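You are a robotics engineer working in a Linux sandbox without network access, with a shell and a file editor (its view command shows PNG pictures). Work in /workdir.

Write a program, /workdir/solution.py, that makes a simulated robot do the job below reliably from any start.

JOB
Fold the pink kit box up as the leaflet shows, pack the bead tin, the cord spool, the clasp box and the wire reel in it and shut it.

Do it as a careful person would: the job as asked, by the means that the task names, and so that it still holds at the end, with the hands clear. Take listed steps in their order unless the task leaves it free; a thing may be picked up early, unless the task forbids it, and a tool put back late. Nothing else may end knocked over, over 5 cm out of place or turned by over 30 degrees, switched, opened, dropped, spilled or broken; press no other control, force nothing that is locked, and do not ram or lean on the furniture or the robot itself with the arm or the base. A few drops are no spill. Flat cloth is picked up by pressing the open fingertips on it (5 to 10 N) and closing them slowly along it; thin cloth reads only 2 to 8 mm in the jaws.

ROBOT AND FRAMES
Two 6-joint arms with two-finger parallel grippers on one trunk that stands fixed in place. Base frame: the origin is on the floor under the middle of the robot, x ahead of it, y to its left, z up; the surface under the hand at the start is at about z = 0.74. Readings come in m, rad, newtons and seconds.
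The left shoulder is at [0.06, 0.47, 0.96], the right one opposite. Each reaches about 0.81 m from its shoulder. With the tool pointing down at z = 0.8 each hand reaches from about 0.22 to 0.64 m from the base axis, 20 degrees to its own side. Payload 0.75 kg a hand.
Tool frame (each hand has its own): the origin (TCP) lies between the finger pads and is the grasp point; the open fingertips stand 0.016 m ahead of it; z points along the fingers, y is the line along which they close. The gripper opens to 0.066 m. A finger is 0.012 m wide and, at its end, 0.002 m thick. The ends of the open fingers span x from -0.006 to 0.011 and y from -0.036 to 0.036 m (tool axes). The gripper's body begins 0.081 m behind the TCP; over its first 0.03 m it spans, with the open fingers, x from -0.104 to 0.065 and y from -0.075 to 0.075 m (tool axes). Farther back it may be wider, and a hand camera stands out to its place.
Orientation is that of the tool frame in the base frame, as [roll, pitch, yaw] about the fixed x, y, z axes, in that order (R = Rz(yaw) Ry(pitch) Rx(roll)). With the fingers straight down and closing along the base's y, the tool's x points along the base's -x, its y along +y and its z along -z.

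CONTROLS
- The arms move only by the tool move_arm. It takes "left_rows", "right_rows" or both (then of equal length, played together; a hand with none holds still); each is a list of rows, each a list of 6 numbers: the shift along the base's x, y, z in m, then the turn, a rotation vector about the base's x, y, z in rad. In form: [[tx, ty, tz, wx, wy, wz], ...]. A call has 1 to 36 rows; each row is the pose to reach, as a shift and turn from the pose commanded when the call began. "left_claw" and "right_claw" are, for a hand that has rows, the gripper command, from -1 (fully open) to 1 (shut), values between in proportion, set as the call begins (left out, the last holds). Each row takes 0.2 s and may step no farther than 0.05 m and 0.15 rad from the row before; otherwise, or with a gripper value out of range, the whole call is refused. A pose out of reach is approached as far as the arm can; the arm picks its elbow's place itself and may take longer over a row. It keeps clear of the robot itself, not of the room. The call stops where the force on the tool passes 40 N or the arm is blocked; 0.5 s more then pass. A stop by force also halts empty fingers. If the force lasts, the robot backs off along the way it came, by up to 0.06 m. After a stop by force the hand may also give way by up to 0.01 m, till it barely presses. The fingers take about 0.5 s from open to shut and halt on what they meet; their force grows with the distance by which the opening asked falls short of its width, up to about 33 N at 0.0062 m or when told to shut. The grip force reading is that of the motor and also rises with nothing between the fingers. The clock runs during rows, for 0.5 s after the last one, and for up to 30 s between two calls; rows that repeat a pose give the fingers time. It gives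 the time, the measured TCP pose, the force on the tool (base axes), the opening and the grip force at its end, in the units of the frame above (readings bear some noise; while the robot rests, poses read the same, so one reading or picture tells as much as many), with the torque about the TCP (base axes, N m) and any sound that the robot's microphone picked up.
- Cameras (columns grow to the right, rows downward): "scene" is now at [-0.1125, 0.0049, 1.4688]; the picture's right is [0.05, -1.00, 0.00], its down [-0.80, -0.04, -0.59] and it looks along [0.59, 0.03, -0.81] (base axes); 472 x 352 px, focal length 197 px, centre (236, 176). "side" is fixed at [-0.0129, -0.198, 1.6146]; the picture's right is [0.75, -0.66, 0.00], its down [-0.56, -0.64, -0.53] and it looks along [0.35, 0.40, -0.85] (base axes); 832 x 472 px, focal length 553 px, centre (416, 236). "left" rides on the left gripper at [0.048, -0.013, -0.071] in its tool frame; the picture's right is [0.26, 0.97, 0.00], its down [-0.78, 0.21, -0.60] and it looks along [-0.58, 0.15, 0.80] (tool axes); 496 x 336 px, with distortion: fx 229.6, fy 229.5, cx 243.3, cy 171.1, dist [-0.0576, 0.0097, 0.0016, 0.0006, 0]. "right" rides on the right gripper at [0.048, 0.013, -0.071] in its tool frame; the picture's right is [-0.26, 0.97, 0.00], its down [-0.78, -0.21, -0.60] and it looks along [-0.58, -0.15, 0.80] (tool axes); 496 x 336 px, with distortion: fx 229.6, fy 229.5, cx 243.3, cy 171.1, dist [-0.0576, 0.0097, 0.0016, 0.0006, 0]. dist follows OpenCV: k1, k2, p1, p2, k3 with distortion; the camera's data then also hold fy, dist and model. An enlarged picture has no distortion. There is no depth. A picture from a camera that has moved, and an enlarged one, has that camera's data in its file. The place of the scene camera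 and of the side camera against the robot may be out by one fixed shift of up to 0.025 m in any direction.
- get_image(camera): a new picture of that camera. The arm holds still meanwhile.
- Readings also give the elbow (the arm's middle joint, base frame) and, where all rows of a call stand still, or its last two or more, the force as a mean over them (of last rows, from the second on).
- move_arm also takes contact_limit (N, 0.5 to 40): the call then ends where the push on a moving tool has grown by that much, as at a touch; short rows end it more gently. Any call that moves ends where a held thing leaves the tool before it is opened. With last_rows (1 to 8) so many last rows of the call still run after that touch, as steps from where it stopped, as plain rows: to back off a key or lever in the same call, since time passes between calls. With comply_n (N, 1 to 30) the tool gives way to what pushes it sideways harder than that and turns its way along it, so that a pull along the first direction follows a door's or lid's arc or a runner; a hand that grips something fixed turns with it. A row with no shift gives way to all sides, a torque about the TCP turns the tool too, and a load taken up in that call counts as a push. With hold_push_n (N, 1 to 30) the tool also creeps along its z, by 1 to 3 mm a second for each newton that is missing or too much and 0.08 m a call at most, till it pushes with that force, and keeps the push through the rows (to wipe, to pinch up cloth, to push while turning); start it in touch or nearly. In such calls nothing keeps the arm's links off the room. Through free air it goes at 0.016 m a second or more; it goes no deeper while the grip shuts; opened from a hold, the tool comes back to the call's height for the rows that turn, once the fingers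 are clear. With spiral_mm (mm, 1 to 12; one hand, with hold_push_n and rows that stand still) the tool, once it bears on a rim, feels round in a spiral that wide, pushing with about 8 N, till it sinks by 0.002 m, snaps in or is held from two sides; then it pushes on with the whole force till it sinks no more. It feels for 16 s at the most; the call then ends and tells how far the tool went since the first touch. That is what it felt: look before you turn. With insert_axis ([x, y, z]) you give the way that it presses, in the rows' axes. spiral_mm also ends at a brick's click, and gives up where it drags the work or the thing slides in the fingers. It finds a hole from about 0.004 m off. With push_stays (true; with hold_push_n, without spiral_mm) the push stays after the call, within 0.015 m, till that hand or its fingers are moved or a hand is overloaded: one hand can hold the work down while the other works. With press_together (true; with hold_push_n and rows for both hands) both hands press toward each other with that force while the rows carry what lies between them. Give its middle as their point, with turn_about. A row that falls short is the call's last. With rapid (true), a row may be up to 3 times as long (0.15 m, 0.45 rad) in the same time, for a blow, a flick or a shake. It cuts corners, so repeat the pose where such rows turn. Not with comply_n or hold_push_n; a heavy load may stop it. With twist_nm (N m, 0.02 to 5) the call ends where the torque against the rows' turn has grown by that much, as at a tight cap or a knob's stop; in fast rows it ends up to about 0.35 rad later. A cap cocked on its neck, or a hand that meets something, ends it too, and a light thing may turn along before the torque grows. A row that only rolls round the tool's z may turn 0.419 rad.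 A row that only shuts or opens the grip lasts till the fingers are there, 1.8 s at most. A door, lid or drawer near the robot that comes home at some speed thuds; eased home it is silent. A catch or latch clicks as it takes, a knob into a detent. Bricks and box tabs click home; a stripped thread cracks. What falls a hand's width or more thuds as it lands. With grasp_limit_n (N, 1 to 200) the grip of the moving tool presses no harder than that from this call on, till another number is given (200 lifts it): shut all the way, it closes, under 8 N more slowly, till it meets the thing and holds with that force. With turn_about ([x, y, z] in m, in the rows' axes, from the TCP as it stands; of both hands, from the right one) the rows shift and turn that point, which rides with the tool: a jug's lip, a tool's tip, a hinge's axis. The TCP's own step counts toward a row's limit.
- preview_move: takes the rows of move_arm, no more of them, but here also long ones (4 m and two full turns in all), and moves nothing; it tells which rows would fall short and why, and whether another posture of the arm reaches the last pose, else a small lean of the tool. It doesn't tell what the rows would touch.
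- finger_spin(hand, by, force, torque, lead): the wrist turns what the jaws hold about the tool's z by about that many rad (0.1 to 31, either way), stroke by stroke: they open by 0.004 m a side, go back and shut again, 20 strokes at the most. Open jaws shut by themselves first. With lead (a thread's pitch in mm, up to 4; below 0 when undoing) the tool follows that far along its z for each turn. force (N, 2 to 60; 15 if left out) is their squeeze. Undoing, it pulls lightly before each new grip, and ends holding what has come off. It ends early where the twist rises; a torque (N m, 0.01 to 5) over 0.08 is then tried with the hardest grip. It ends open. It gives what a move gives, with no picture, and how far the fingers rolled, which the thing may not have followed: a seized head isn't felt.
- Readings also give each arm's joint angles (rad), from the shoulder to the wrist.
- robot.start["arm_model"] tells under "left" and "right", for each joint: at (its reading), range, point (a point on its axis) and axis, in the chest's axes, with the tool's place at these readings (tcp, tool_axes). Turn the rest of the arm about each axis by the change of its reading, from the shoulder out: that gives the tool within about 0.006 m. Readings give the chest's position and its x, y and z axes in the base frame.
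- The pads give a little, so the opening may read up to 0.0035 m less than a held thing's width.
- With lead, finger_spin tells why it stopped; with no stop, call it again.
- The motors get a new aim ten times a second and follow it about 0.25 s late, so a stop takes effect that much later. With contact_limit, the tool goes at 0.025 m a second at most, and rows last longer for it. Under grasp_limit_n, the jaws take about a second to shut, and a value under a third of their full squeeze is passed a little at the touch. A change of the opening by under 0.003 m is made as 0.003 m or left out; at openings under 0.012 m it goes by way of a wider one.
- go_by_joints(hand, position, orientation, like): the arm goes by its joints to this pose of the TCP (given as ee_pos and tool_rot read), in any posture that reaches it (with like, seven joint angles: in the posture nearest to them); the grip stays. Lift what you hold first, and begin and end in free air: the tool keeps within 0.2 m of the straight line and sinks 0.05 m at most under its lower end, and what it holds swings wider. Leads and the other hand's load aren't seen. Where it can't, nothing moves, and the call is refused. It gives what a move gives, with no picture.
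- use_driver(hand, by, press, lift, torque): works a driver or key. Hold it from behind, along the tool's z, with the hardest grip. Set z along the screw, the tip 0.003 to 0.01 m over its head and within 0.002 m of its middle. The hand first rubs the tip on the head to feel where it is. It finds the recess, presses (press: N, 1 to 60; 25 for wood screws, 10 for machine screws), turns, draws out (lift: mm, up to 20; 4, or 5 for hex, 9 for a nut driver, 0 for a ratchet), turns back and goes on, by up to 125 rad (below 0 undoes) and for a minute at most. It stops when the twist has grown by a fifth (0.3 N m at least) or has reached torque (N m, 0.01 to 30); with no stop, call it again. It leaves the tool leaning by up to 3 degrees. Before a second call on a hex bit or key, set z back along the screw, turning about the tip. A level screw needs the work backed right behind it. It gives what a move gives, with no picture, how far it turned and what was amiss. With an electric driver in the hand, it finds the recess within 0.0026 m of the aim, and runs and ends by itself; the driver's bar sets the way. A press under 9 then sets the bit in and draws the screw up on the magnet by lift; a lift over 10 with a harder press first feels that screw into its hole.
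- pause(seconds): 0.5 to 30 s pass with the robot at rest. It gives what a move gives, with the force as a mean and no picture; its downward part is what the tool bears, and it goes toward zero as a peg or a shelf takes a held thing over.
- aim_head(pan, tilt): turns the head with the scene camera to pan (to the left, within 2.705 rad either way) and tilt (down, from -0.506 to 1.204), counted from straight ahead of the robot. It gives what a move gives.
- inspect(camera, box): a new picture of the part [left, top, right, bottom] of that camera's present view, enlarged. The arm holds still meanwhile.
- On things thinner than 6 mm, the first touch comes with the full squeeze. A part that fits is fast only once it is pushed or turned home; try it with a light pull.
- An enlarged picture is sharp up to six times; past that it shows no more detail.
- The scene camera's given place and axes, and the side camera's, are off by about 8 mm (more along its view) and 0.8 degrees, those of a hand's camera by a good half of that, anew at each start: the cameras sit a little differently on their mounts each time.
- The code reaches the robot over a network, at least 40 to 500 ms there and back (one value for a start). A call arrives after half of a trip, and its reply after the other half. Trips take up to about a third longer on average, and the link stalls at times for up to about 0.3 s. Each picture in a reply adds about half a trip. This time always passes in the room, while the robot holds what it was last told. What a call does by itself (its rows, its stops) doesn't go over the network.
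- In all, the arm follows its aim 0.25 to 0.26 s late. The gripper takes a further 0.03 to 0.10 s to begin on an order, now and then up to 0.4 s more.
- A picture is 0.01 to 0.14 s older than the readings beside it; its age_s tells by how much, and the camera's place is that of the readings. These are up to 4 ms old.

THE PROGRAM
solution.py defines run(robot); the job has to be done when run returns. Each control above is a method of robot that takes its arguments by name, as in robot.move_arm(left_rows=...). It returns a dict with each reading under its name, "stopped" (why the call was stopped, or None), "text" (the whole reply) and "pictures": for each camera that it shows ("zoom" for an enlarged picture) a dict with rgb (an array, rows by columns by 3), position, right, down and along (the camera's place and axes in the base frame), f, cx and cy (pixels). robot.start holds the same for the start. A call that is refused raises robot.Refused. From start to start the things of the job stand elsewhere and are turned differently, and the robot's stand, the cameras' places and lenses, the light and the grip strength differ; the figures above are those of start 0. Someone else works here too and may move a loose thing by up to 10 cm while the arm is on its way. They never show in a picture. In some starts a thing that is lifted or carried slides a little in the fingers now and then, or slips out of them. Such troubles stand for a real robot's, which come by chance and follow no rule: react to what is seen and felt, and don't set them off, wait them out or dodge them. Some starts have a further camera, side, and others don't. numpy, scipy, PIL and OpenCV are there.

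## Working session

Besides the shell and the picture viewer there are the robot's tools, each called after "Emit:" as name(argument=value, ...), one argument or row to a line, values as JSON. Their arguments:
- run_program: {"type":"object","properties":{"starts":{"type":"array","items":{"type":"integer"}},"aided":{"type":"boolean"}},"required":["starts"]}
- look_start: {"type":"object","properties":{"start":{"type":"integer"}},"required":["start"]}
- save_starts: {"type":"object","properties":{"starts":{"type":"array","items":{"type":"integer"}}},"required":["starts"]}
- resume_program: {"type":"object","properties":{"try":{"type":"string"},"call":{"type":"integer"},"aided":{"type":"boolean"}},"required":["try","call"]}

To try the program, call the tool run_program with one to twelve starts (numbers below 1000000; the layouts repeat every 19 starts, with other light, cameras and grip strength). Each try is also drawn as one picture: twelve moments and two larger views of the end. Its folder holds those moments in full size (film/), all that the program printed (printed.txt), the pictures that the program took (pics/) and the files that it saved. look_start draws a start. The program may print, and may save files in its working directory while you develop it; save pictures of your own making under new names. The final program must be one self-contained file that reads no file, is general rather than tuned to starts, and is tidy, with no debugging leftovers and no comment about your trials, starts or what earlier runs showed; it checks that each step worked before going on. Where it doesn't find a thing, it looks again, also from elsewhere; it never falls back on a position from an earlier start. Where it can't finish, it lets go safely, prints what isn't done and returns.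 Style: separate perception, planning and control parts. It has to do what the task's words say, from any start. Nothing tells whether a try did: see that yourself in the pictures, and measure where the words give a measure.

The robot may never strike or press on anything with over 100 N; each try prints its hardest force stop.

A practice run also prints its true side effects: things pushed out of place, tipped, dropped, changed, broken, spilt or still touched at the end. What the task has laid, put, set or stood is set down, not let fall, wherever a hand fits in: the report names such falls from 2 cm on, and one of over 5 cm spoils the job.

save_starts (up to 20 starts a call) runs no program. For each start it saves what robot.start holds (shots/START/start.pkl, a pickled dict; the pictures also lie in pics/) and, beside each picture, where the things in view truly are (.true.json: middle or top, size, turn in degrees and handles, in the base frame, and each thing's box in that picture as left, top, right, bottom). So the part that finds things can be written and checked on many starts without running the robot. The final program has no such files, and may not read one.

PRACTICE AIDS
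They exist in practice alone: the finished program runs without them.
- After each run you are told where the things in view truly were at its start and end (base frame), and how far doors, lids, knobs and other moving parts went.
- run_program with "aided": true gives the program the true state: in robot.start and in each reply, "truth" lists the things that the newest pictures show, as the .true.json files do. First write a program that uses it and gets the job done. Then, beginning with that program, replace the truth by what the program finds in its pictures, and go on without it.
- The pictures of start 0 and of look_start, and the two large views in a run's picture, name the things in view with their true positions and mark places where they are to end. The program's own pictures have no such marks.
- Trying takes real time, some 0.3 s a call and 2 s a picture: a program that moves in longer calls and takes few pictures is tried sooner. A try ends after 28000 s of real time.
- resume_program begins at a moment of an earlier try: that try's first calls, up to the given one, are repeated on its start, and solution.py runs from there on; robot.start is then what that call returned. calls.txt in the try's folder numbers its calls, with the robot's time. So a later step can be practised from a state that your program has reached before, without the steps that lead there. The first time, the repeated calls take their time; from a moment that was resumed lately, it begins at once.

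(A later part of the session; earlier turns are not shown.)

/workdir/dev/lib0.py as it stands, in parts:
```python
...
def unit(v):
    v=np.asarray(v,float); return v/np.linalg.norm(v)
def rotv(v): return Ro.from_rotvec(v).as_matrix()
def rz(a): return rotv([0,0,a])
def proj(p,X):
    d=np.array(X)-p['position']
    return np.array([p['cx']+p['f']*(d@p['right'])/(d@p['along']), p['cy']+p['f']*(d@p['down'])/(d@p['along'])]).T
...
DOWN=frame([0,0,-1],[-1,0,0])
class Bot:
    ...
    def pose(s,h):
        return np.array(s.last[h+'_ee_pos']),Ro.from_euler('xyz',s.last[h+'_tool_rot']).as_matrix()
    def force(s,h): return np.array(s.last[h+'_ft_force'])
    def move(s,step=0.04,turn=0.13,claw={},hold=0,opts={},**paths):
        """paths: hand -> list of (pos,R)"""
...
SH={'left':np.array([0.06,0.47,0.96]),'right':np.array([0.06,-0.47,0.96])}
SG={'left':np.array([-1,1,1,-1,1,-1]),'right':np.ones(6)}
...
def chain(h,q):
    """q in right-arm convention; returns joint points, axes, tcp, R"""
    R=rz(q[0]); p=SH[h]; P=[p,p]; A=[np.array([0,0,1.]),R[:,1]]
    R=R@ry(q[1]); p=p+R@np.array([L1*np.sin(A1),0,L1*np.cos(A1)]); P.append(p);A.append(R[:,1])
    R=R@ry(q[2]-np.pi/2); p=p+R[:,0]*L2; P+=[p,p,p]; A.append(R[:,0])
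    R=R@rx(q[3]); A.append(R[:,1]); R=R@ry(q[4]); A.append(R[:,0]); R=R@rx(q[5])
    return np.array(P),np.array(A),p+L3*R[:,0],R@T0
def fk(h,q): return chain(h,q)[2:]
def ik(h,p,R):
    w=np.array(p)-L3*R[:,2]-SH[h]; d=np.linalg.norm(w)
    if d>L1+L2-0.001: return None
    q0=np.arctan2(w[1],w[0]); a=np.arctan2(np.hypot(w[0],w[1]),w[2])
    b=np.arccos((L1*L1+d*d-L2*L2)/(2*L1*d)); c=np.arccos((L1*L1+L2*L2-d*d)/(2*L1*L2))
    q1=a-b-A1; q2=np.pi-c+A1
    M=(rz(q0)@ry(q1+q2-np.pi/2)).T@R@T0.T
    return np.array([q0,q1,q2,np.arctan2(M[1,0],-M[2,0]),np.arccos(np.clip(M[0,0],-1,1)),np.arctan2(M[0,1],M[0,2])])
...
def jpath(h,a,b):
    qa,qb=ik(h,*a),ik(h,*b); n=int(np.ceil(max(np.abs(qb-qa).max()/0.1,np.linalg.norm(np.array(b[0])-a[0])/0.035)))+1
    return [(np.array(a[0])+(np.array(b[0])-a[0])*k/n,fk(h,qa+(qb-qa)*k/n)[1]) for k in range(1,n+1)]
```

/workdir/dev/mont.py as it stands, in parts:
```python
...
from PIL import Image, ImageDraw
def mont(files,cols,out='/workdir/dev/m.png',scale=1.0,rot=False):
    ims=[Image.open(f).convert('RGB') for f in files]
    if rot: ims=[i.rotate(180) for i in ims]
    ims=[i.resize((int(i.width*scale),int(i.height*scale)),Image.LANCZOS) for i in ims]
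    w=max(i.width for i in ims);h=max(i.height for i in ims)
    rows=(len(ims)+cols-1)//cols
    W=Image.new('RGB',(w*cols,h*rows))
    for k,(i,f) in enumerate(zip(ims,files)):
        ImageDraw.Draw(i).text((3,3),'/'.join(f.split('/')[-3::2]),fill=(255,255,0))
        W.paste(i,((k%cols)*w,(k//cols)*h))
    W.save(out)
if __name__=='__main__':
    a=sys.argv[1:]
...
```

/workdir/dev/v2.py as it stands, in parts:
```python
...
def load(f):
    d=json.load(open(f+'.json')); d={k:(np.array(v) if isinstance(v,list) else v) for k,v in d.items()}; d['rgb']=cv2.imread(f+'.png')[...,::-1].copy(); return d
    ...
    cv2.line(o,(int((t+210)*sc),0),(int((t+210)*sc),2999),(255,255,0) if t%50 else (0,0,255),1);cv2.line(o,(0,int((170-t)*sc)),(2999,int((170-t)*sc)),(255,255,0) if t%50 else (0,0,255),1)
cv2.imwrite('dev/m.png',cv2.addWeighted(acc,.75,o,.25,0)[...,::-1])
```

```bash
cd /workdir; cat > dev/flat.py <<'E'
import numpy as np,cv2,pickle,sys
sys.path.insert(0,'/workdir/dev')
from lib0 import *
from scipy.optimize import least_squares
from scipy.ndimage import map_coordinates
from scipy.spatial import cKDTree
HALF=[(-172.2,30.3),(-175.2,32),(-175.2,63.5),(-172.2,65),(-172.2,81.2),(-120.3,84.2),(-120.3,88.2),(-120.3,90.1),(-129.3,90.1),(-129.3,122.2),(-109.2,132),(-69.4,132),(-69.4,133.6),(69.4,133.6),(69.4,132),(104.2,132),(123.4,122),(123.4,90),(120.1,90),(120.1,82.8),(126.1,82.8),(127.7,90),(133,98),(142,106),(153,113),(168.4,121),(231.1,121),(246.1,82.8),(253.1,82.8),(253.1,77.3),(291.6,65.4)]
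OUT=np.array(HALF+[(x,-y) for x,y in HALF[::-1]])/1000
SLOTS=[np.array([(-67.8,29.5*s),(-67.8,66*s),(-63.3,66*s),(-63.3,29.5*s)])[::-s]/1000 for s in(1,-1)]
def sample(polys,d=0.0005):
    P=[];N=[];I=[];k=0
    for po in polys:
        for a,b in zip(po,np.roll(po,-1,0)):
            L=np.linalg.norm(b-a);n=max(1,int(L/d));t=(b-a)/L
            P.append(a+np.outer((np.arange(n)+.5)/n,b-a));N.append(np.tile([-t[1],t[0]],(n,1)));I+=[k]*n;k+=1
    return np.vstack(P),np.vstack(N),np.array(I)
MP,MN,MI=sample([OUT]); TREE=cKDTree(MP)
def rays(pic,uv):
    uv=np.asarray(uv,float)
    if 'dist' in pic:
        K=np.array([[pic['f'],0,pic['cx']],[0,pic.get('fy',pic['f']),pic['cy']],[0,0,1]])
        xy=cv2.undistortPoints(uv.reshape(-1,1,2),K,np.array(pic['dist'],float)).reshape(-1,2)
    else: xy=(uv-[pic['cx'],pic['cy']])/pic['f']
    return np.column_stack([xy,np.ones(len(xy))])
def camR(pic):
    U,_,V=np.linalg.svd(np.column_stack([pic['right'],pic['down'],pic['along']])); return U@V
def edges(pic,out=5):
    im=cv2.GaussianBlur(pic['rgb'].astype(np.float32),(0,0),0.8)
    r,g,b=im.transpose(2,0,1)
    pink=((r>g*1.02)&(r>95)&(b>0.86*g)).astype(np.uint8)
    pink=cv2.morphologyEx(pink,cv2.MORPH_OPEN,np.ones((3,3)))
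    e=pink-cv2.erode(pink,np.array([[0,1,0],[1,1,1],[0,1,0]],np.uint8))
    e[:6]=e[-6:]=0;e[:,:6]=e[:,-6:]=0
    v,u=np.nonzero(e)
    sm=cv2.GaussianBlur(pink.astype(np.float32),(0,0),1.8)
    n=-np.column_stack([cv2.Sobel(sm,-1,1,0)[v,u],cv2.Sobel(sm,-1,0,1)[v,u]]);n/=np.linalg.norm(n,axis=1)[:,None]+1e-9
    t=np.arange(-3,out+0.01,0.25)
    U=u[:,None]+n[:,:1]*t;V=v[:,None]+n[:,1:]*t
    pr=map_coordinates(r,[V,U],order=3,mode='nearest');pg=map_coordinates(g,[V[:,-1],U[:,-1]],order=1,mode='nearest')
    ok=(pg>pr[:,-1]*1.0)&(pg>35)&(pr[:,0]-pr[:,-1]>30)
    d=-(pr[:,2:26]-pr[:,:24]);k=np.clip(d.argmax(1),1,22);i=np.arange(len(k))
    s=t[k+1]+0.25*np.clip(0.5*(d[i,k-1]-d[i,k+1])/(d[i,k-1]-2*d[i,k]+d[i,k+1]-1e-9),-1,1)
    uv=np.column_stack([u,v])+n*s[:,None]
    return uv[ok]+0.5,n[ok]
def resid(R,p,r0,r1):
    """camera pose in blank frame (top face z=0): px residuals"""
    a=r0@R.T;b=r1@R.T
    A=p[:2]+a[:,:2]*(-p[2]/np.minimum(a[:,2:],-0.05));B=p[:2]+b[:,:2]*(-p[2]/np.minimum(b[:,2:],-0.05))
    d,i=TREE.query(A)
    sd=((A-MP[i])*MN[i]).sum(1); sd=np.where(d>np.abs(sd)+0.0004,np.sign(sd)*d,sd)
    sc=np.maximum(np.abs(((B-A)*MN[i]).sum(1)),0.5*np.linalg.norm(B-A,axis=1))
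    return sd/sc,i,sd
def fit(pic,R0,p0,scales=(20,6,2,0.6),out=5,prior=(0.1,0.03)):
    uv,n=edges(pic,out)
    r0=rays(pic,uv);r1=rays(pic,uv+n)
    x=np.zeros(7)
    for s in scales:
        f=lambda x:np.r_[resid(rotv(x[:3])@R0,p0+x[3:6],r0,r1)[0]-x[6],x[:3]/prior[0]*s,x[3:6]/prior[1]*s,x[6]*s*s]
        so=least_squares(f,x,loss='cauchy',f_scale=s,x_scale=[.01]*3+[.003]*3+[.3],max_nfev=25);x=so.x
    e=so.fun[:-7]; inl=np.abs(e)<1
    C=np.linalg.inv(so.jac.T@so.jac)
    return rotv(x[:3])@R0,p0+x[3:6],dict(n=len(e),inl=inl.mean(),rms=np.sqrt(np.mean(e[inl]**2)),bias=x[6],uv=uv,e=e,C=C,r0=r0,r1=r1)
def project(pic,R,p,X):
    c=(X-p)@R; x=c[:,:2]/np.maximum(c[:,2:],1e-3)
    if 'dist' in pic:
        k1,k2,p1,p2,_=pic['dist'];r2=np.minimum((x**2).sum(1),4)[:,None]
        x=x*(1+k1*r2+k2*r2*r2)+np.column_stack([2*p1*x[:,0]*x[:,1]+p2*(r2[:,0]+2*x[:,0]**2),p1*(r2[:,0]+2*x[:,1]**2)+2*p2*x[:,0]*x[:,1]])
    return x*[pic['f'],pic.get('fy',pic['f'])]+[pic['cx'],pic['cy']]
def draw(pic,R,p,info=None):
    im=pic['rgb'].copy()
    for u,v in project(pic,R,p,np.c_[MP[::6],np.zeros(len(MP[::6]))]):
        if 0<=u<im.shape[1] and 0<=v<im.shape[0]: im[int(v),int(u)]=(0,0,255)
    if info:
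        for (u,v),e in zip(info['uv'],info['e']):
            if abs(e)>1: im[int(v),int(u)]=(255,255,0)
    return im
if __name__=='__main__':
    run=sys.argv[1]
    t,flat,log=pickle.load(open(f'runs/{run}/log.pkl','rb'))
    c=np.array(t['centre'])+[0,0,0.0018];Rb=rz(np.radians(t['yaw']+90));ims=[];res=[];sc=[]
    for pic in flat:
        R0,p0=Rb.T@camR(pic),Rb.T@(pic['position']-c)
        R,p,i=fit(pic,R0,p0,out=7,prior=(0.03,0.02));print('scene',np.degrees(Ro.from_matrix(R@R0.T).as_rotvec()),(p-p0)*1000,i['n'],i['inl'],i['rms'],i['bias'],np.sqrt(np.diag(i['C']))*0.3);ims.append(cv2.resize(draw(pic,R,p,i),(496,336)));sc.append((R,p,i))
    for l in log:
        pic=l['hand'];R0,p0=Rb.T@camR(pic),Rb.T@(pic['position']-c)
        R,p,i=fit(pic,R0,p0);res.append((R,p,i))
        tcp=Rb.T@(np.array(l['last'][l['h']+'_ee_pos'])-c)
        if len(res)%3==0:print(l['h'],np.degrees(Rb@Ro.from_matrix(R@R0.T).as_rotvec()).round(1),(Rb@(p+R@R0.T@(tcp-p0)-tcp)*1000).round(1),i['n'],'%.2f %.2f %.2f'%(i['inl'],i['rms'],i['bias']),((np.array(l['last'][l['h']+'_ee_pos'])-l['cmd'][0])*1000).round(1));ims.append(draw(pic,R,p,i))
    pickle.dump((sc,res),open(f'dev/{run}.pkl','wb'))
    cv2.imwrite('dev/m.png',np.vstack([np.hstack(ims[k:k+3]) for k in(0,3,6)])[...,::-1])
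E
time python3 dev/flat.py 006_start4
```

```text
scene [-0.3769 -0.1035  0.2227] [ 2.8214 11.6424 -4.0589] 891 0.9001122334455668 0.22291253288854682 0.4780348760564949 [0.0005 0.0003 0.0002 0.0003 0.0004 0.0004 0.0502]
scene [-0.1321 -0.1446  0.2338] [ 2.9525  8.1819 -4.5908] 745 0.9758389261744966 0.2762477900076047 0.2842671594116277 [0.0001 0.0004 0.0002 0.0004 0.0002 0.0002 0.0433]
scene [-0.4859  0.0966  0.1789] [ 7.6116 13.1006 -4.4017] 917 0.9236641221374046 0.21031707458787924 0.34193826355829066 [0.0003 0.0003 0.0002 0.0002 0.0003 0.0003 0.0352]
left [ 1.5 -2.5  0.6] [ 0.5 -3.7  3. ] 474 0.88 0.14 0.57 [-2.8  7.7 -0.6]
left [ 0.9 -1.9 -0.6] [-1.5 -2.1  3.1] 543 0.90 0.20 0.29 [-6.5  4.2 -9.1]
left [ 0.1 -2.2 -0.8] [-4.1 -5.   7. ] 430 0.89 0.16 0.74 [-1.1  7.2 -9.2]
left [-0.4 -2.1 -1.3] [-6.2 -9.3  8.6] 509 0.97 0.11 0.26 [-6.5  6.5 -1.1]
left [ 1.8 -2.1  0.4] [ 2.  -2.9  2.1] 601 0.83 0.16 0.14 [-1.7  6.2  1. ]
left [ 2.5 -0.4 -1.1] [-5.8  0.1 -3.4] 442 0.94 0.15 0.24 [ -6.9   2.3 -10.1]
left [ 0.2 -3.3 -0.3] [ 0.1 -6.1  5.6] 269 0.96 0.30 0.49 [-4.6  3.9 -8.7]
left [ 1.4 -2.5  0.9] [-0.3 -4.8  4. ] 389 0.87 0.16 0.20 [-5.4  4.1 -1.5]
left [ 1.3 -1.9 -0.6] [-4.6 -3.5  5.1] 434 0.90 0.18 0.35 [-4.8  1.1 -6.5]
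left [ 1.1 -2.8  0.3] [ 2.4 -4.3  3.1] 633 0.79 0.14 0.24 [-2.9  5.  -9.3]
left [ 13.2 -16.2  -8.9] [-10.4  -9.1 -16.4] 565 0.25 0.51 0.13 [-7.6  4.9  1.2]
left [ 1.9 -2.6  0.2] [ 3.2 -3.7  3. ] 447 0.86 0.19 0.25 [-4.4  3.  -8.7]
right [-1.2  1.2  2.6] [ -6.3 -11.7   0.9] 663 0.79 0.20 0.62 [ 0.5 -4.6 -8.9]
right [-9.9  3.4 -5. ] [-22.7  45.7  24.1] 536 0.50 0.47 -1.56 [ 1.4 -5.2 -5.1]
right [-3.1  0.5  0.9] [-2.3 -3.7  1. ] 604 0.90 0.14 0.32 [ 0.4 -5.3 -5.8]
right [-3.  -0.9  0.3] [  1.8 -10.4  -0.8] 446 0.83 0.13 0.35 [  1.6  -4.5 -11.8]
right [-2.3  0.8  2.5] [ -6.5 -11.6   3. ] 610 0.90 0.29 0.65 [ -2.1  -2.2 -11.4]
right [-0.2  1.   3.2] [-6.7  6.7  6.2] 615 0.72 0.18 0.31 [-1.9 -0.1 -9.6]
right [-2.9  0.8  2.2] [10.7 -8.  -0.5] 262 1.00 0.16 1.44 [ -2.8  -2.  -13.5]
right [-1.8  0.9  2.7] [-6.6 -2.8  7.5] 353 0.96 0.23 0.27 [-1.6 -0.8 -6.6]
right [-3.1  0.   1.1] [  7.2 -16.1   3.4] 735 0.89 0.19 0.26 [-1.   0.1 -5.2]
right [ 6.8  0.5 -0.8] [-23.6 -28.4 -22.6] 579 0.53 0.41 10.00 [-0.9  0.3 -5.5]
right [-3.  -0.   0.5] [5.9 1.  2.5] 399 0.76 0.14 0.20 [ -3.9  -4.7 -16.7]
right [-2.9  0.3  0.7] [ -0.7 -12.7   3. ] 575 0.81 0.18 0.57 [ -0.5  -5.6 -18.3]
real	0m10.718s
user	0m10.387s
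sys	0m0.362s
```

View /workdir/dev/m.png

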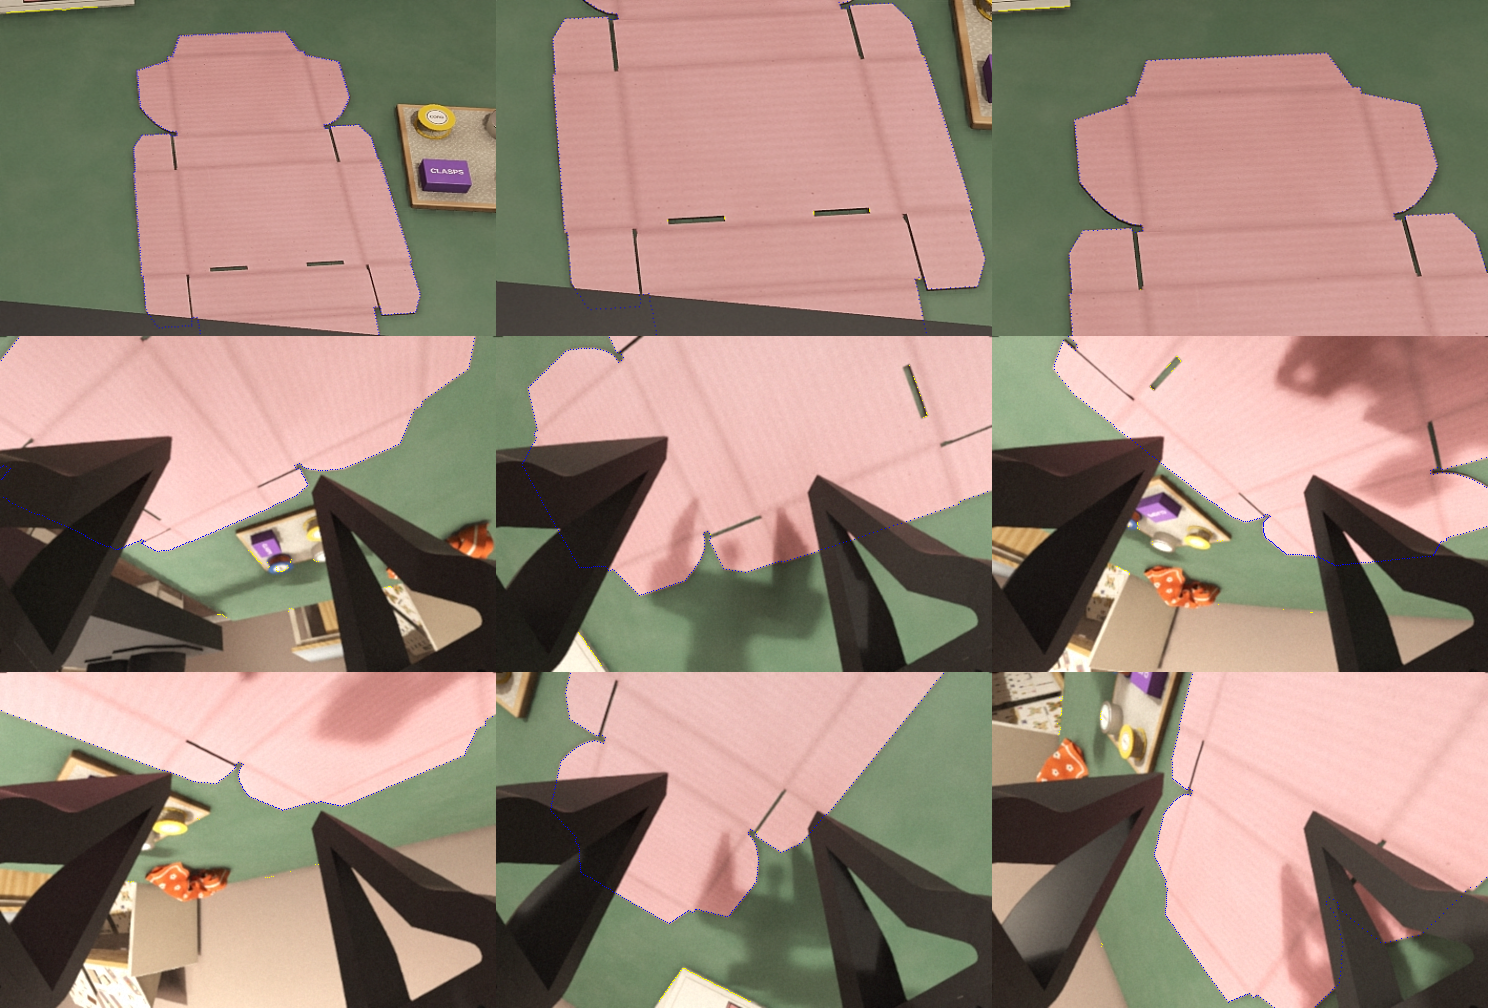

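```bash
cd /workdir; python3 dev/flat.py 006_start12 | head -3; cat > dev/kin.py <<'E'
from flat import *
def grav(h,q):
    P,A,p,R=chain(h,q)
    ms=[(1,0.8,P[1]+0.68*(P[2]-P[1])),(2,0.74,P[2]+0.6*(P[3]-P[2])),(5,0.75,P[3]+R@[-0.01,0,0.085])]
    return np.array([sum(m*np.cross(c-P[j],[0,0,-9.81])@A[j] for k,m,c in ms if k>=j) for j in range(6)])
def model(h,q,x,feat):
    dq=x[12:18]+sum(x[18+6*k:24+6*k]*f for k,f in enumerate(feat))
    p,R=fk(h,q+dq)
    E=rotv(x[:3]);return SH[h]+E@(p-SH[h])+x[3:6],E@R
if __name__=='__main__':
  for run in('006_start4','006_start12'):
    t,flat,log=pickle.load(open(f'runs/{run}/log.pkl','rb'));sc,res=pickle.load(open(f'dev/{run}.pkl','rb'))
    c=np.array(t['centre'])+[0,0,0.0018];Rb=rz(np.radians(t['yaw']+90))
    for h in('left','right'):
        D=[];prev=None
        for l,(R,p,i) in zip(log,res):
            if l['h']!=h: continue
            pm=np.array(l['last'][h+'_ee_pos']);Rm=Ro.from_euler('xyz',l['last'][h+'_tool_rot']).as_matrix()
            q=ik(h,pm,Rm);qc=ik(h,*l['cmd']);d=np.sign(q-prev) if prev is not None else q*0;prev=q
            Rc=Rm.T@camR(l['hand']);pc=Rm.T@(l['hand']['position']-pm)
            D.append(dict(q=q,qc=qc,d=d,g=grav(h,q),R=R,p=p,W=np.linalg.cholesky(np.linalg.inv(i['C'][:6,:6]*1.0+np.diag([1e-3**2]*3+[2e-4**2]*3))).T,ok=i['inl']>0.7 and i['rms']<0.31 and abs(i['bias'])<1,Rc=Rc,pc=pc))
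        pc=np.median([d['pc'] for d in D],0);Rc=Ro.from_matrix([d['Rc'] for d in D]).mean().as_matrix()
        print(run,h,pc,np.std([d['pc'] for d in D],0))
        for j in range(6):
            A=np.array([[1,d['g'][j],d['d'][j]] for d in D[1:]]);y=np.array([d['q'][j]-d['qc'][j] for d in D[1:]]);co=np.linalg.lstsq(A,y,rcond=None)[0]
            print('   servo',j,co,np.std(y-A@co).round(4),np.std(y).round(4))
        D=[d for d in D if d['ok']]
        for name,ff in(('off',lambda d:[]),('g',lambda d:[d['g']]),('g,sg',lambda d:[d['g'],np.tanh(d['g']/0.05)]),('g,d',lambda d:[d['g'],d['d']]),('g,q',lambda d:[d['g'],d['q']]),('g,sincos',lambda d:[d['g'],np.sin(d['q']),np.cos(d['q'])]),('g,sg,d,sincos',lambda d:[d['g'],np.tanh(d['g']/0.05),d['d'],np.sin(d['q']),np.cos(d['q'])])):
            def f(x,raw=False):
                o=[]
                for d in D:
                    p,R=model(h,d['q'],x,ff(d));Rk=Rb.T@R@Rc@rotv(x[6:9]);pk=Rb.T@(p+R@(pc+x[9:12])-c)
                    e=np.r_[Ro.from_matrix(Rk@d['R'].T).as_rotvec(),pk-d['p']]
                    o.append(np.r_[np.degrees(e[:3]),1000*(e[3:]+np.cross(e[:3],Rb.T@(p-c)-pk))] if raw else d['W']@e)
                return np.array(o) if raw else np.r_[np.concatenate(o),x/0.03]
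            so=least_squares(f,np.zeros(18+6*len(ff(D[0]))),loss='soft_l1',f_scale=3,max_nfev=15)
            print('  ',name,len(D),'cost %.0f'%so.cost,(1.48*np.median(np.abs(f(so.x,True)),0)).round(2))
        print(so.x.reshape(-1,6))
E
python3 dev/kin.py
```

```text
scene [0.1037 0.0239 0.2253] [-9.1818 18.8727 -9.7329] 989 0.7684529828109201 0.21826343760129815 0.48384622784033615 [0.0005 0.0003 0.0002 0.0003 0.0004 0.0004 0.0503]
scene [ 0.4012 -0.0039  0.2312] [ -8.3188  14.9065 -11.1125] 545 0.9871559633027523 0.22219932195775166 0.24014616344507703 [0.0009 0.001  0.0002 0.0008 0.0006 0.0006 0.0801]
scene [-0.0427  0.1027  0.1596] [ -4.8203  21.2999 -12.4454] 886 0.9164785553047404 0.1978360637482433 0.29385173028191436 [0.0003 0.0003 0.0002 0.0002 0.0003 0.0004 0.0359]
006_start4 left [ 0.0483 -0.013  -0.0702] [0.0007 0.0005 0.0003]
   servo 0 [ 0.0045  0.     -0.0056] 0.0047 0.0073
   servo 1 [-0.0071  0.0007 -0.0084] 0.0178 0.0196
   servo 2 [-0.1229  0.0397 -0.0015] 0.0321 0.0329
   servo 3 [-0.016   0.0438 -0.001 ] 0.0196 0.021
   servo 4 [ 0.025  -0.0984 -0.0028] 0.0335 0.0352
   servo 5 [ 0.0084  0.0347 -0.0043] 0.0205 0.021
   off 31 cost 107 [0.15 0.08 0.07 0.53 0.37 0.58]
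   g 31 cost 101 [0.15 0.08 0.07 0.49 0.35 0.59]
   g,sg 31 cost 130 [0.16 0.12 0.08 0.62 0.4  0.68]
   g,d 31 cost 95 [0.15 0.07 0.07 0.47 0.37 0.54]
   g,q 31 cost 81 [0.13 0.08 0.1  0.43 0.38 0.48]
   g,sincos 31 cost 80 [0.13 0.07 0.08 0.4  0.38 0.5 ]
   g,sg,d,sincos 31 cost 77 [0.13 0.08 0.08 0.42 0.37 0.5 ]
[[ 0.0034  0.0022 -0.0046 -0.0015 -0.0018  0.0016]
 [ 0.0026  0.0121 -0.0133 -0.0013 -0.0015 -0.0044]
 [-0.0046 -0.0008 -0.0044  0.0554 -0.0275 -0.0182]
 [ 0.     -0.0003  0.0031 -0.0076 -0.0016 -0.0082]
 [-0.     -0.0008 -0.0044 -0.0003 -0.0003 -0.0002]
 [ 0.0002 -0.0001 -0.0001  0.0001 -0.0004  0.0001]
 [ 0.0113  0.0089  0.0021 -0.0035  0.0065  0.0007]
 [-0.0032 -0.0058 -0.0084  0.0006  0.0009 -0.0006]]
006_start4 right [ 0.0479  0.0127 -0.0699] [0.0003 0.0004 0.0002]
   servo 0 [-0.0044  0.     -0.0056] 0.0046 0.0072
   servo 1 [-0.0136  0.004  -0.0089] 0.0083 0.011
   servo 2 [-0.0133  0.0035 -0.002 ] 0.0128 0.0131
   servo 3 [ 0.0029  0.0015 -0.0064] 0.0136 0.0151
   servo 4 [ 0.0081 -0.0237 -0.0014] 0.0162 0.0163
   servo 5 [-0.0041  0.1625 -0.0015] 0.0133 0.0139
   off 28 cost 100 [0.16 0.09 0.12 0.62 0.53 0.54]
   g 28 cost 94 [0.17 0.08 0.11 0.59 0.53 0.57]
   g,sg 28 cost 93 [0.18 0.08 0.12 0.59 0.5  0.57]
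   g,d 28 cost 92 [0.16 0.08 0.12 0.53 0.51 0.55]
   g,q 28 cost 73 [0.2  0.08 0.1  0.35 0.42 0.28]
   g,sincos 28 cost 71 [0.19 0.08 0.1  0.33 0.44 0.29]
   g,sg,d,sincos 28 cost 66 [0.18 0.07 0.12 0.38 0.29 0.25]
[[-0.0038 -0.0011  0.0038  0.0088  0.0006  0.0037]
 [-0.0005 -0.0001 -0.0039  0.0079  0.0017 -0.0014]
 [ 0.0038 -0.0096 -0.0008 -0.0257  0.0316 -0.0031]
 [-0.      0.0002  0.0046 -0.0018  0.0039 -0.0004]
 [-0.     -0.0096 -0.0008  0.0005 -0.0009 -0.0003]
 [-0.0004  0.     -0.0001 -0.0006  0.0001 -0.0002]
 [ 0.0032  0.0165 -0.0073 -0.0017  0.0066  0.0005]
 [-0.005   0.0123 -0.0111 -0.0004  0.0008 -0.0003]]
006_start12 left [ 0.048  -0.0129 -0.0699] [0.0009 0.0006 0.0003]
   servo 0 [ 0.0026  0.     -0.0041] 0.0068 0.0079
   servo 1 [ 0.0079 -0.0011 -0.0102] 0.0141 0.0177
   servo 2 [-0.0909  0.0298 -0.011 ] 0.0223 0.0272
   servo 3 [-0.0081  0.0315 -0.0017] 0.0269 0.0276
   servo 4 [ 0.0179 -0.0698 -0.0082] 0.0281 0.0298
   servo 5 [ 0.0061  0.2933 -0.0008] 0.0277 0.0282
   off 29 cost 105 [0.09 0.12 0.11 0.58 0.4  0.52]
   g 29 cost 92 [0.1  0.11 0.12 0.56 0.5  0.45]
   g,sg 29 cost 91 [0.09 0.11 0.12 0.64 0.5  0.45]
   g,d 29 cost 91 [0.1  0.11 0.12 0.55 0.46 0.43]
   g,q 29 cost 77 [0.11 0.1  0.08 0.61 0.54 0.4 ]
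   g,sincos 29 cost 74 [0.11 0.09 0.09 0.48 0.47 0.43]
   g,sg,d,sincos 29 cost 70 [0.13 0.11 0.08 0.48 0.48 0.39]
[[ 0.0036 -0.0021 -0.0012  0.0051  0.0021  0.0014]
 [-0.0034 -0.0041 -0.0018 -0.0013 -0.0015  0.0066]
 [-0.0012  0.0102 -0.01   -0.0185  0.0233  0.0009]
 [ 0.     -0.0023  0.0034 -0.0068 -0.0003  0.0008]
 [ 0.      0.0102 -0.01   -0.0008  0.0006 -0.0003]
 [ 0.0001  0.0004  0.0003 -0.     -0.0003 -0.0001]
 [-0.0029  0.0166  0.0006 -0.0025  0.0073  0.001 ]
 [ 0.0079 -0.0064 -0.0079 -0.0005 -0.0008 -0.0001]]
006_start12 right [ 0.0479  0.0129 -0.0695] [0.0005 0.0005 0.0002]
   servo 0 [-0.003  0.    -0.004] 0.0061 0.0073
   servo 1 [-0.0158  0.0043 -0.0137] 0.0118 0.017
   servo 2 [ 0.0231 -0.0088 -0.007 ] 0.0256 0.0264
   servo 3 [ 0.0108  0.0211 -0.0074] 0.0187 0.0215
   servo 4 [ 0.011  -0.0001 -0.0023] 0.0212 0.0213
   servo 5 [-0.0071  0.3129 -0.006 ] 0.0198 0.0216
   off 27 cost 162 [0.25 0.09 0.08 0.97 0.55 1.1 ]
   g 27 cost 139 [0.25 0.11 0.09 0.84 0.52 0.76]
   g,sg 27 cost 141 [0.24 0.09 0.09 0.9  0.65 0.8 ]
   g,d 27 cost 134 [0.25 0.11 0.09 0.71 0.61 0.74]
   g,q 27 cost 108 [0.16 0.06 0.07 0.53 0.41 0.59]
   g,sincos 27 cost 103 [0.13 0.08 0.08 0.49 0.44 0.56]
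   g,sg,d,sincos 27 cost 99 [0.13 0.08 0.07 0.48 0.48 0.51]
[[ 0.004   0.0005 -0.0007 -0.0041 -0.0021  0.0048]
 [-0.0024 -0.0068  0.0074 -0.0001  0.     -0.0037]
 [-0.0007 -0.0104 -0.0124  0.0036 -0.014   0.01  ]
 [ 0.      0.0015  0.006   0.0019  0.0069  0.0001]
 [-0.     -0.0104 -0.0124  0.0002 -0.0007  0.0001]
 [ 0.0002  0.0001  0.      0.0005 -0.0001 -0.0005]
 [ 0.0045  0.0196 -0.0002 -0.0028  0.0016  0.0004]
 [-0.0038  0.006  -0.0179  0.0033 -0.0048  0.0016]]
```

```bash
cd /workdir; cat > dev/servo.py <<'E'
from kin import *
for run in('006_start4','006_start12'):
    t,flat,log=pickle.load(open(f'runs/{run}/log.pkl','rb'))
    for h in('left','right'):
        L=[l for l in log if l['h']==h];out=[]
        for l in L[:36:2]:
            pm=np.array(l['last'][h+'_ee_pos']);Rm=Ro.from_euler('xyz',l['last'][h+'_tool_rot']).as_matrix()
            if run=='006_start4' and h=='left':print((1000*(pm-l['cmd'][0])).round(1),(1000*Ro.from_matrix(l['cmd'][1].T@Rm).as_rotvec()).round(0),(1000*(ik(h,pm,Rm)-ik(h,*l['cmd']))).round(0),l['last'][h+'_ft_force'],l['last']['t'])
        Q=np.array([ik(h,np.array(l['last'][h+'_ee_pos']),Ro.from_euler('xyz',l['last'][h+'_tool_rot']).as_matrix()) for l in L])
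        G=np.array([grav(h,q) for q in Q])
        Dd=np.array([np.zeros(6)]+[np.tanh((ik(h,*b['cmd'])-ik(h,*jpath(h,a['cmd'],b['cmd'])[-2]))/0.005) for a,b in zip(L,L[1:])])
        def f(x):
            qc=[ik(h,l['cmd'][0]+x[:3],l['cmd'][1]@rotv(x[3:6])) for l in L]
            return (Q-np.array(qc)-G*x[6:12]-Dd*x[12:18])[1:].ravel()
        so=least_squares(f,np.zeros(18),loss='soft_l1',f_scale=0.003);print(run,h,so.x.reshape(3,6),so.fun.reshape(-1,6).std(0),1.48*np.median(np.abs(so.fun.reshape(-1,6)),0))
E
python3 dev/servo.py; sort runs/006_start4/printed.txt | uniq -c | head
```

```text
[-2.   8.3  0.7] [  3. -13. -14.] [  1. -40.  70.   6. -32.   1.] [-5.0, 7.1, 0.2] 11.7
[-2.8  7.7 -0.6] [ 56.  -3. -14.] [ 11.  16. -34. -10.  75.  -4.] [-7.0, 6.5, -1.1] 23.6
[-2.2  7.1  3.6] [ 47. -13. -10.] [ 10.  -8. -11. -47.  51.  35.] [-2.9, 4.7, 0.8] 32.6
[ 0.   4.5 -2.6] [ 41.  17. -19.] [ 17.  15. -15. -25.  42.  12.] [3.9, -4.8, -0.9] 48.8
[-1.1  7.2 -9.2] [12. 25. -3.] [ 13.   1.  26. -35.  -8.  35.] [4.6, -7.5, -2.6] 63.0
[0.3 5.1 4.5] [37.  1. -2.] [ 13. -18.  -0. -54.  12.  51.] [0.0, 1.4, 1.9] 77.0
[-5.8  3.5  2. ] [46. -1. -2.] [ -0.  12. -25. -14.  58.  -1.] [-5.6, 8.6, 0.5] 89.0
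[-1.7  6.2  1. ] [ 1. -3. -8.] [  5. -26.  45.  -0. -19.   3.] [-2.5, 4.2, 0.4] 100.5
[-2.5  8.7 -2.3] [  3. -10. -13.] [  6. -41.  89. -23. -37.  34.] [-7.1, 6.5, 2.5] 113.3
[-1.9  7.2 -3.6] [ -4. -11.  -4.] [  3. -15.  41.  13. -21. -10.] [0.1, 1.8, -0.6] 123.8
[-4.6  3.9 -8.7] [ 62. -12.   0.] [  1.  40. -47. -15.  68.   6.] [3.8, -8.6, -1.3] 136.2
[-1.1  7.6  2.5] [ 49.  -4. -12.] [ 15.   7. -14. -19.  52.   3.] [-4.3, 8.3, 0.2] 149.4
[-5.7  0.9 -7.9] [ 59. -33.  -5.] [ -5.  33. -42. -14.  76.  -0.] [6.0, -6.1, -1.0] 158.9
[-4.8  1.1 -6.5] [ 59. -19. -12.] [ -1.  18. -29.  37.  70. -47.] [4.6, -5.1, -1.0] 179.3
[-4.9  3.2  2.2] [-3. -5. -2.] [ -4. -31.  49.   5. -18.   1.] [-6.9, 5.9, -0.5] 191.8
[-3.7  1.7  5.2] [  9. -11.  -7.] [ -4. -36.  50.  -1. -28.  -3.] [0.6, -0.6, 2.0] 199.3
[-7.6  4.9  1.2] [ -2. -12.  11.] [ -8. -32.  56.  15. -21.  -4.] [-4.9, 5.6, 1.2] 210.0
[-2.5  5.6  0.5] [42.  7. 16.] [  9.   2.  -8. -26.  34.  24.] [-4.9, 11.7, 1.0] 223.7Traceback (most recent call last):
  File "/workdir/dev/servo.py", line 15, in <module>
    so=least_squares(f,np.zeros(18),loss='soft_l1',f_scale=0.003);print(run,h,so.x.reshape(3,6),so.fun.reshape(-1,6).std(0),1.48*np.median(np.abs(so.fun.reshape(-1,6)),0))
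    return func(*args, **kwargs)
    result = trf(vector_fun.fun, vector_fun.jac, x0, f0, J0, lb, ub, ftol, xtol,
                 gtol, max_nfev, x_scale, loss_function, tr_solver,
                 tr_options.copy(), verbose, callback=callback_wrapped)
    return trf_no_bounds(
        fun, jac, x0, f0, J0, ftol, xtol, gtol, max_nfev, x_scale,
        loss_function, tr_solver, tr_options, verbose, callback=callback)
    f_new = fun(x_new)
    self._update_fun()
    ~~~~~~~~~~~~~~~~^^
    self.f = self.fun_wrapped(xp_copy(self.x))
             ~~~~~~~~~~~~~~~~^^^^^^^^^^^^^^^^^
    return np.atleast_1d(self.fun(x))
                         ~~~~~~~~^^^
    return self.f(x, *self.args, **self.kwargs)
           ~~~~~~^^^^^^^^^^^^^^^^^^^^^^^^^^^^^^
  File "/workdir/dev/servo.py", line 14, in f
    return (Q-np.array(qc)-G*x[6:12]-Dd*x[12:18])[1:].ravel()
              ~~~~~~~~^^^^
ValueError: setting an array element with a sequence. The requested array has an inhomogeneous shape after 1 dimensions. The detected shape was (36,) + inhomogeneous part.
```

```bash
cd /workdir; cat > dev/servo.py <<'E'
from kin import *
for run in('006_start4','006_start12'):
    t,flat,log=pickle.load(open(f'runs/{run}/log.pkl','rb'))
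    st=pickle.load(open(f'shots/{run.split("start")[1]}/start.pkl','rb'))
    for h in('left','right'):
        L=[l for l in log if l['h']==h];out=[]
        Q=np.array([ik(h,np.array(l['last'][h+'_ee_pos']),Ro.from_euler('xyz',l['last'][h+'_tool_rot']).as_matrix()) for l in L])
        G=np.array([grav(h,q) for q in Q])
        Dd=np.array([np.zeros(6)]+[np.tanh((ik(h,*b['cmd'])-ik(h,*jpath(h,a['cmd'],b['cmd'])[-2]))/0.005) for a,b in zip(L,L[1:])])
        def f(x):
            o=[]
            for l,q,g,d in zip(L,Q,G,Dd):
                p,R=fk(h,q-g*x[6:12]-d*x[12:18])
                o.append(np.r_[p-l['cmd'][0]-x[:3],0.2*Ro.from_matrix(R.T@l['cmd'][1]@rotv(x[3:6])).as_rotvec()])
            return np.array(o[1:]).ravel()
        so=least_squares(f,np.zeros(18),loss='soft_l1',f_scale=0.002);print(run,h,so.x.reshape(3,6),so.fun.reshape(-1,6).std(0),1.48*np.median(np.abs(so.fun.reshape(-1,6)),0))
        print(st[h+'_ee_pos'],Ro.from_matrix(Ro.from_euler('xyz',st[h+'_tool_rot']).as_matrix().T@DOWN).as_rotvec(), G.mean(0),G.std(0))
print((so.fun.reshape(-1,6)*1000).round(1).T)
E
python3 dev/servo.py; sort runs/006_start4/printed.txt | uniq -c | head
```

```text
006_start4 left [[-0.0009  0.0014  0.0116  0.0246 -0.0117 -0.0011]
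 [-0.0853  0.0027  0.0029  0.0151  0.0105  0.0039]
 [-0.0049 -0.0134 -0.0066 -0.0025 -0.0011 -0.0058]] [0.001  0.0009 0.0023 0.0008 0.0007 0.0006] [0.0009 0.0007 0.0008 0.0005 0.0006 0.0005]
[0.289, 0.0124, 1.0719] [ 0.0216 -0.0099 -0.0057] [ 0.      8.2268  3.3632  0.0718  0.0672 -0.0074] [0.     0.7194 0.1677 0.1576 0.1156 0.0216]
006_start4 right [[ 0.0016 -0.0001  0.0058 -0.0021 -0.0165 -0.0002]
 [ 0.1626  0.0033  0.0017  0.0232  0.011   0.0074]
 [-0.0055 -0.0133 -0.0077 -0.0008 -0.0007 -0.0077]] [0.0011 0.001  0.0024 0.0006 0.0006 0.0008] [0.0009 0.0007 0.0009 0.0006 0.0008 0.0006]
[0.3394, -0.4423, 0.984] [-0.0016 -0.017   0.0016] [ 0.      7.6479  3.1524 -0.047   0.0039  0.0001] [0.     0.9899 0.24   0.1982 0.0993 0.0242]
006_start12 left [[ 0.0011 -0.0014  0.0102  0.023  -0.0151 -0.0003]
 [-0.0449  0.0022  0.0045  0.0112  0.0061 -0.0076]
 [-0.0041 -0.0141 -0.0097 -0.0027 -0.0023 -0.006 ]] [0.001  0.0009 0.0023 0.0008 0.0007 0.0007] [0.0006 0.0011 0.0018 0.0007 0.0006 0.0006]
[0.3455, 0.0691, 1.0091] [ 0.0196 -0.015  -0.0047] [ 0.      7.2945  3.1196  0.0701  0.0157 -0.0073] [0.     1.0159 0.2271 0.1693 0.1267 0.0184]
006_start12 right [[ 0.0013  0.0012  0.0055 -0.0094 -0.0159  0.0005]
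 [-0.2089  0.0027  0.0027  0.0153  0.002   0.0179]
 [-0.0058 -0.015  -0.009  -0.0021 -0.0019 -0.0062]] [0.0012 0.0011 0.0024 0.0006 0.0006 0.0007] [0.0015 0.0014 0.0009 0.0006 0.0006 0.0007]
[0.3199, -0.3059, 1.019] [-0.0106 -0.016   0.0017] [ 0.      8.4367  3.4002 -0.0675  0.0702  0.0006] [0.     0.788  0.2047 0.1962 0.1096 0.0259]
[[-1.2 -1.2  0.1 -0.9 -2.1  0.4 -1.3  1.3 -1.3  0.7  2.2  1.   0.7  0.4  1.  -1.5 -0.4 -1.2  1.2  1.4 -0.6  1.3 -3.1  0.8  2.5  0.6  0.1 -0.7 -0.5  0.2  1.2
  -1.7  0.5 -0.2 -0.5]
 [-1.6 -0.6  1.2  1.4  0.5  1.   2.2  1.   1.2  0.1 -1.  -0.6 -0.4  0.6  1.   0.5 -0.2  0.4  0.1 -1.7 -0.6 -1.3  1.4 -1.  -2.4 -1.3 -2.9 -0.2  0.5 -0.5 -1.
   1.3  0.4  0.6  0.2]
 [-0.6  1.1 -0.1 -0.   0.6 -0.1  0.4 -0.5  8.   0.7 -0.7 -0.4 -0.2  0.5 -5.  -0.2 -0.  -2.4  0.9 -0.7  0.4 -0.5  0.9 -0.3  1.  -0.8 -3.9 -0.2  8.9  1.6  0.5
  -0.8  0.2  1.3 -3. ]
 [ 0.  -0.4 -0.1 -0.7  0.3 -0.4 -0.  -0.5 -1.7  0.4 -0.6 -0.3  0.4 -0.7 -0.7 -0.4 -0.1 -0.4  0.3  0.2 -0.4  0.3  0.4  0.4  0.5 -0.1  1.6  0.3 -0.9  0.5  0.7
   0.2  0.5  0.2  1.5]
 [-0.1  0.5  0.1  0.1  0.4 -0.2 -0.4  0.2 -0.3 -1.   0.5 -0.7  0.5  0.  -1.6 -0.3  0.2 -0.4 -0.8  0.1 -0.5  0.6 -0.2 -0.3 -0.1  0.3  0.9 -0.1  1.9  0.1 -1.4
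   0.5  0.6  0.4  0.5]
 [-0.1  0.3  1.3 -0.   0.1  0.1  1.3 -0.5 -0.5  0.9  0.1  0.4  0.7  0.7  0.  -1.1  0.1  0.7 -0.6 -1.1  0.4 -0.4  0.3 -0.3 -1.4  0.9 -0.7 -0.4 -0.9  0.4 -0.3
   1.1  0.5 -1.1 -0.6]]
```

```bash
cd /workdir; cat > dev/servo2.py <<'E'
from kin import *
for run in('006_start4','006_start12'):
    t,flat,log=pickle.load(open(f'runs/{run}/log.pkl','rb'))
    st=pickle.load(open(f'shots/{run.split("start")[1]}/start.pkl','rb'))
    for h in('left','right'):
        L=[l for l in log if l['h']==h];out=[]
        R0=Ro.from_euler('xyz',st[h+'_tool_rot']).as_matrix();dR=R0.T@DOWN
        Q=np.array([ik(h,np.array(l['last'][h+'_ee_pos']),Ro.from_euler('xyz',l['last'][h+'_tool_rot']).as_matrix()) for l in L])
        G=np.array([grav(h,q) for q in Q]);T=[]
        for l,q in zip(L,Q):
            P,A,p,R=chain(h,q);T.append(np.cross(A,p-P)@l['last'][h+'_ft_force']+A@l['last'][h+'_ft_torque'])
        T=np.array(T)
        def f(x):
            o=[]
            for l,q,g,d in zip(L,Q,G,T):
                p,R=fk(h,q-g*x[6:12]-d*x[12:18])
                o.append(np.r_[p-l['cmd'][0]-x[:3],0.2*Ro.from_matrix(R.T@l['cmd'][1]@dR@rotv(x[3:6])).as_rotvec()])
            return np.r_[np.array(o[1:]).ravel(),x[3:9]*1e-3]
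        so=least_squares(f,np.zeros(18),loss='soft_l1',f_scale=0.002);print(run,h,so.x.reshape(3,6),so.fun.reshape(-1,6).std(0),'kp',1/so.x[12:],'T',np.abs(T).mean(0),T.mean(0))
print(T.round(2)[:14].T)
E
python3 dev/servo2.py
```

```text
006_start4 left [[ 0.0002 -0.0001  0.0093  0.0019 -0.0008  0.0062]
 [ 0.      0.0013  0.0052  0.0102  0.0015 -0.0407]
 [ 0.0007  0.0064 -0.0073  0.0161  0.0077  0.0867]] [0.0024 0.0028 0.0022 0.001  0.0013 0.0013] kp [1345.8842  156.9016 -136.2911   62.0336  130.301    11.5399] T [0.497  0.6271 1.7574 0.1414 1.3128 0.061 ] [ 0.0605  0.3387  0.2964 -0.0196  0.2903 -0.0108]
006_start4 right [[ 0.0038  0.0015  0.0043  0.0002  0.0018 -0.0014]
 [ 0.      0.0019  0.0044  0.0132  0.0155  0.0038]
 [ 0.0013  0.0083 -0.0065  0.0136  0.0066  0.103 ]] [0.0021 0.0026 0.0025 0.0009 0.0009 0.0011] kp [ 746.4253  120.1113 -154.4521   73.3177  151.2539    9.7042] T [0.4022 0.4462 1.4304 0.136  1.0675 0.0603] [ 0.0665  0.2606 -0.1482 -0.0091 -0.1071  0.0001]
006_start12 left [[ 0.0039 -0.0042  0.0062  0.0047  0.0009  0.004 ]
 [ 0.     -0.0008  0.01    0.0151 -0.0056  0.0043]
 [ 0.0017  0.0074 -0.0019  0.0101  0.0037  0.0882]] [0.0017 0.0021 0.003  0.0013 0.001  0.001 ] kp [ 605.9325  134.3491 -528.8683   98.9446  270.0814   11.333 ] T [0.4053 0.5805 1.5942 0.1582 1.066  0.0517] [0.1694 0.3653 0.1354 0.0328 0.1221 0.0091]
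006_start12 right [[ 0.0028  0.0032  0.0026  0.0013  0.0009 -0.0015]
 [ 0.      0.0009  0.006   0.0084 -0.0004  0.044 ]
 [-0.0012  0.008  -0.0085  0.0155  0.0077  0.0844]] [0.0029 0.0025 0.0028 0.0011 0.0012 0.0014] kp [-862.8455  124.3739 -117.6864   64.4375  130.2883   11.8429] T [0.5289 0.6555 1.6875 0.1404 1.3475 0.0634] [ 0.0356  0.366   0.0935 -0.0141  0.083  -0.0001]
[[ 0.35 -0.14  0.29  0.22 -0.22 -0.5   0.3   0.63 -1.6   0.16  0.69  0.26  0.93 -0.45]
 [-0.4   0.11  1.57 -0.39  1.5   0.18  0.22  0.49  0.8  -1.1   1.34  1.21  0.07  0.53]
 [ 0.95  0.72  2.62 -2.36  2.58 -1.72  2.1   1.35 -1.61 -0.72 -1.1   2.51 -2.12 -1.54]
 [-0.32  0.12  0.33  0.03  0.13  0.15 -0.46  0.07 -0.09 -0.03  0.05 -0.15 -0.17  0.13]
 [ 0.6   0.55  2.22 -1.85  1.96 -1.16  1.52  1.28 -1.81 -0.15 -0.95  1.99 -1.81 -1.4 ]
 [-0.1   0.1  -0.06 -0.09 -0.09 -0.01 -0.05  0.07  0.05  0.09  0.1  -0.1  -0.01  0.05]]
```

```bash
cd /workdir
cat > dev/e3.py <<'E'
def run(robot):
    b=Bot(robot)
    for h in b.cmd: b.cmd[h]=(b.cmd[h][0],DOWN)
    h='left';log=[]
    def go(p,tag='',**k):
        b.move(left=(np.array(p),DOWN),claw={'left':1},**k);show(tag)
    def show(tag=''):
        p,R=b.pose(h);q=ik(h,p,R);print(tag,b.last['t'],(1000*b.cmd[h][0]).round(0),(1000*p).round(1),(1000*(q-ik(h,*b.cmd[h]))).round(0),b.force(h));log.append((b.cmd[h],p,R,b.force(h),b.last[h+'_ft_torque']))
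    x,y=0.40,0.22
    go([x,y,0.9]);go([x,y,0.80])
    for t in(0.5,1,4): b.last=robot.pause(seconds=t);show('pause')
    for z in(0.803,0.806,0.809,0.812,0.816,0.82,0.83): go([x,y,z])
    for t in(0.5,1,4): b.last=robot.pause(seconds=t);show('pause')
    for z in(0.826,0.82,0.81,0.77,0.76,0.75,0.745,0.74,0.73,0.72): go([x,y,z],step=0.005,hold=2)
    t=unit([0.25,0.34,0]);r=unit([0.34,-0.25,0])
    for d in(4,8,12,20,30,20,10,0,-10,0): go(np.array([x,y,0.72])+t*d/1000,'tan',step=0.004,hold=2)
    for d in(4,8,12,20,10,0,-10,0): go(np.array([x,y,0.72])+r*d/1000,'rad',step=0.004,hold=2)
    go([x,y,0.85])
    pickle.dump(log,open('log.pkl','wb'))
E
cat dev/lib0.py dev/e3.py > solution.py
```

```text
(no output)
```

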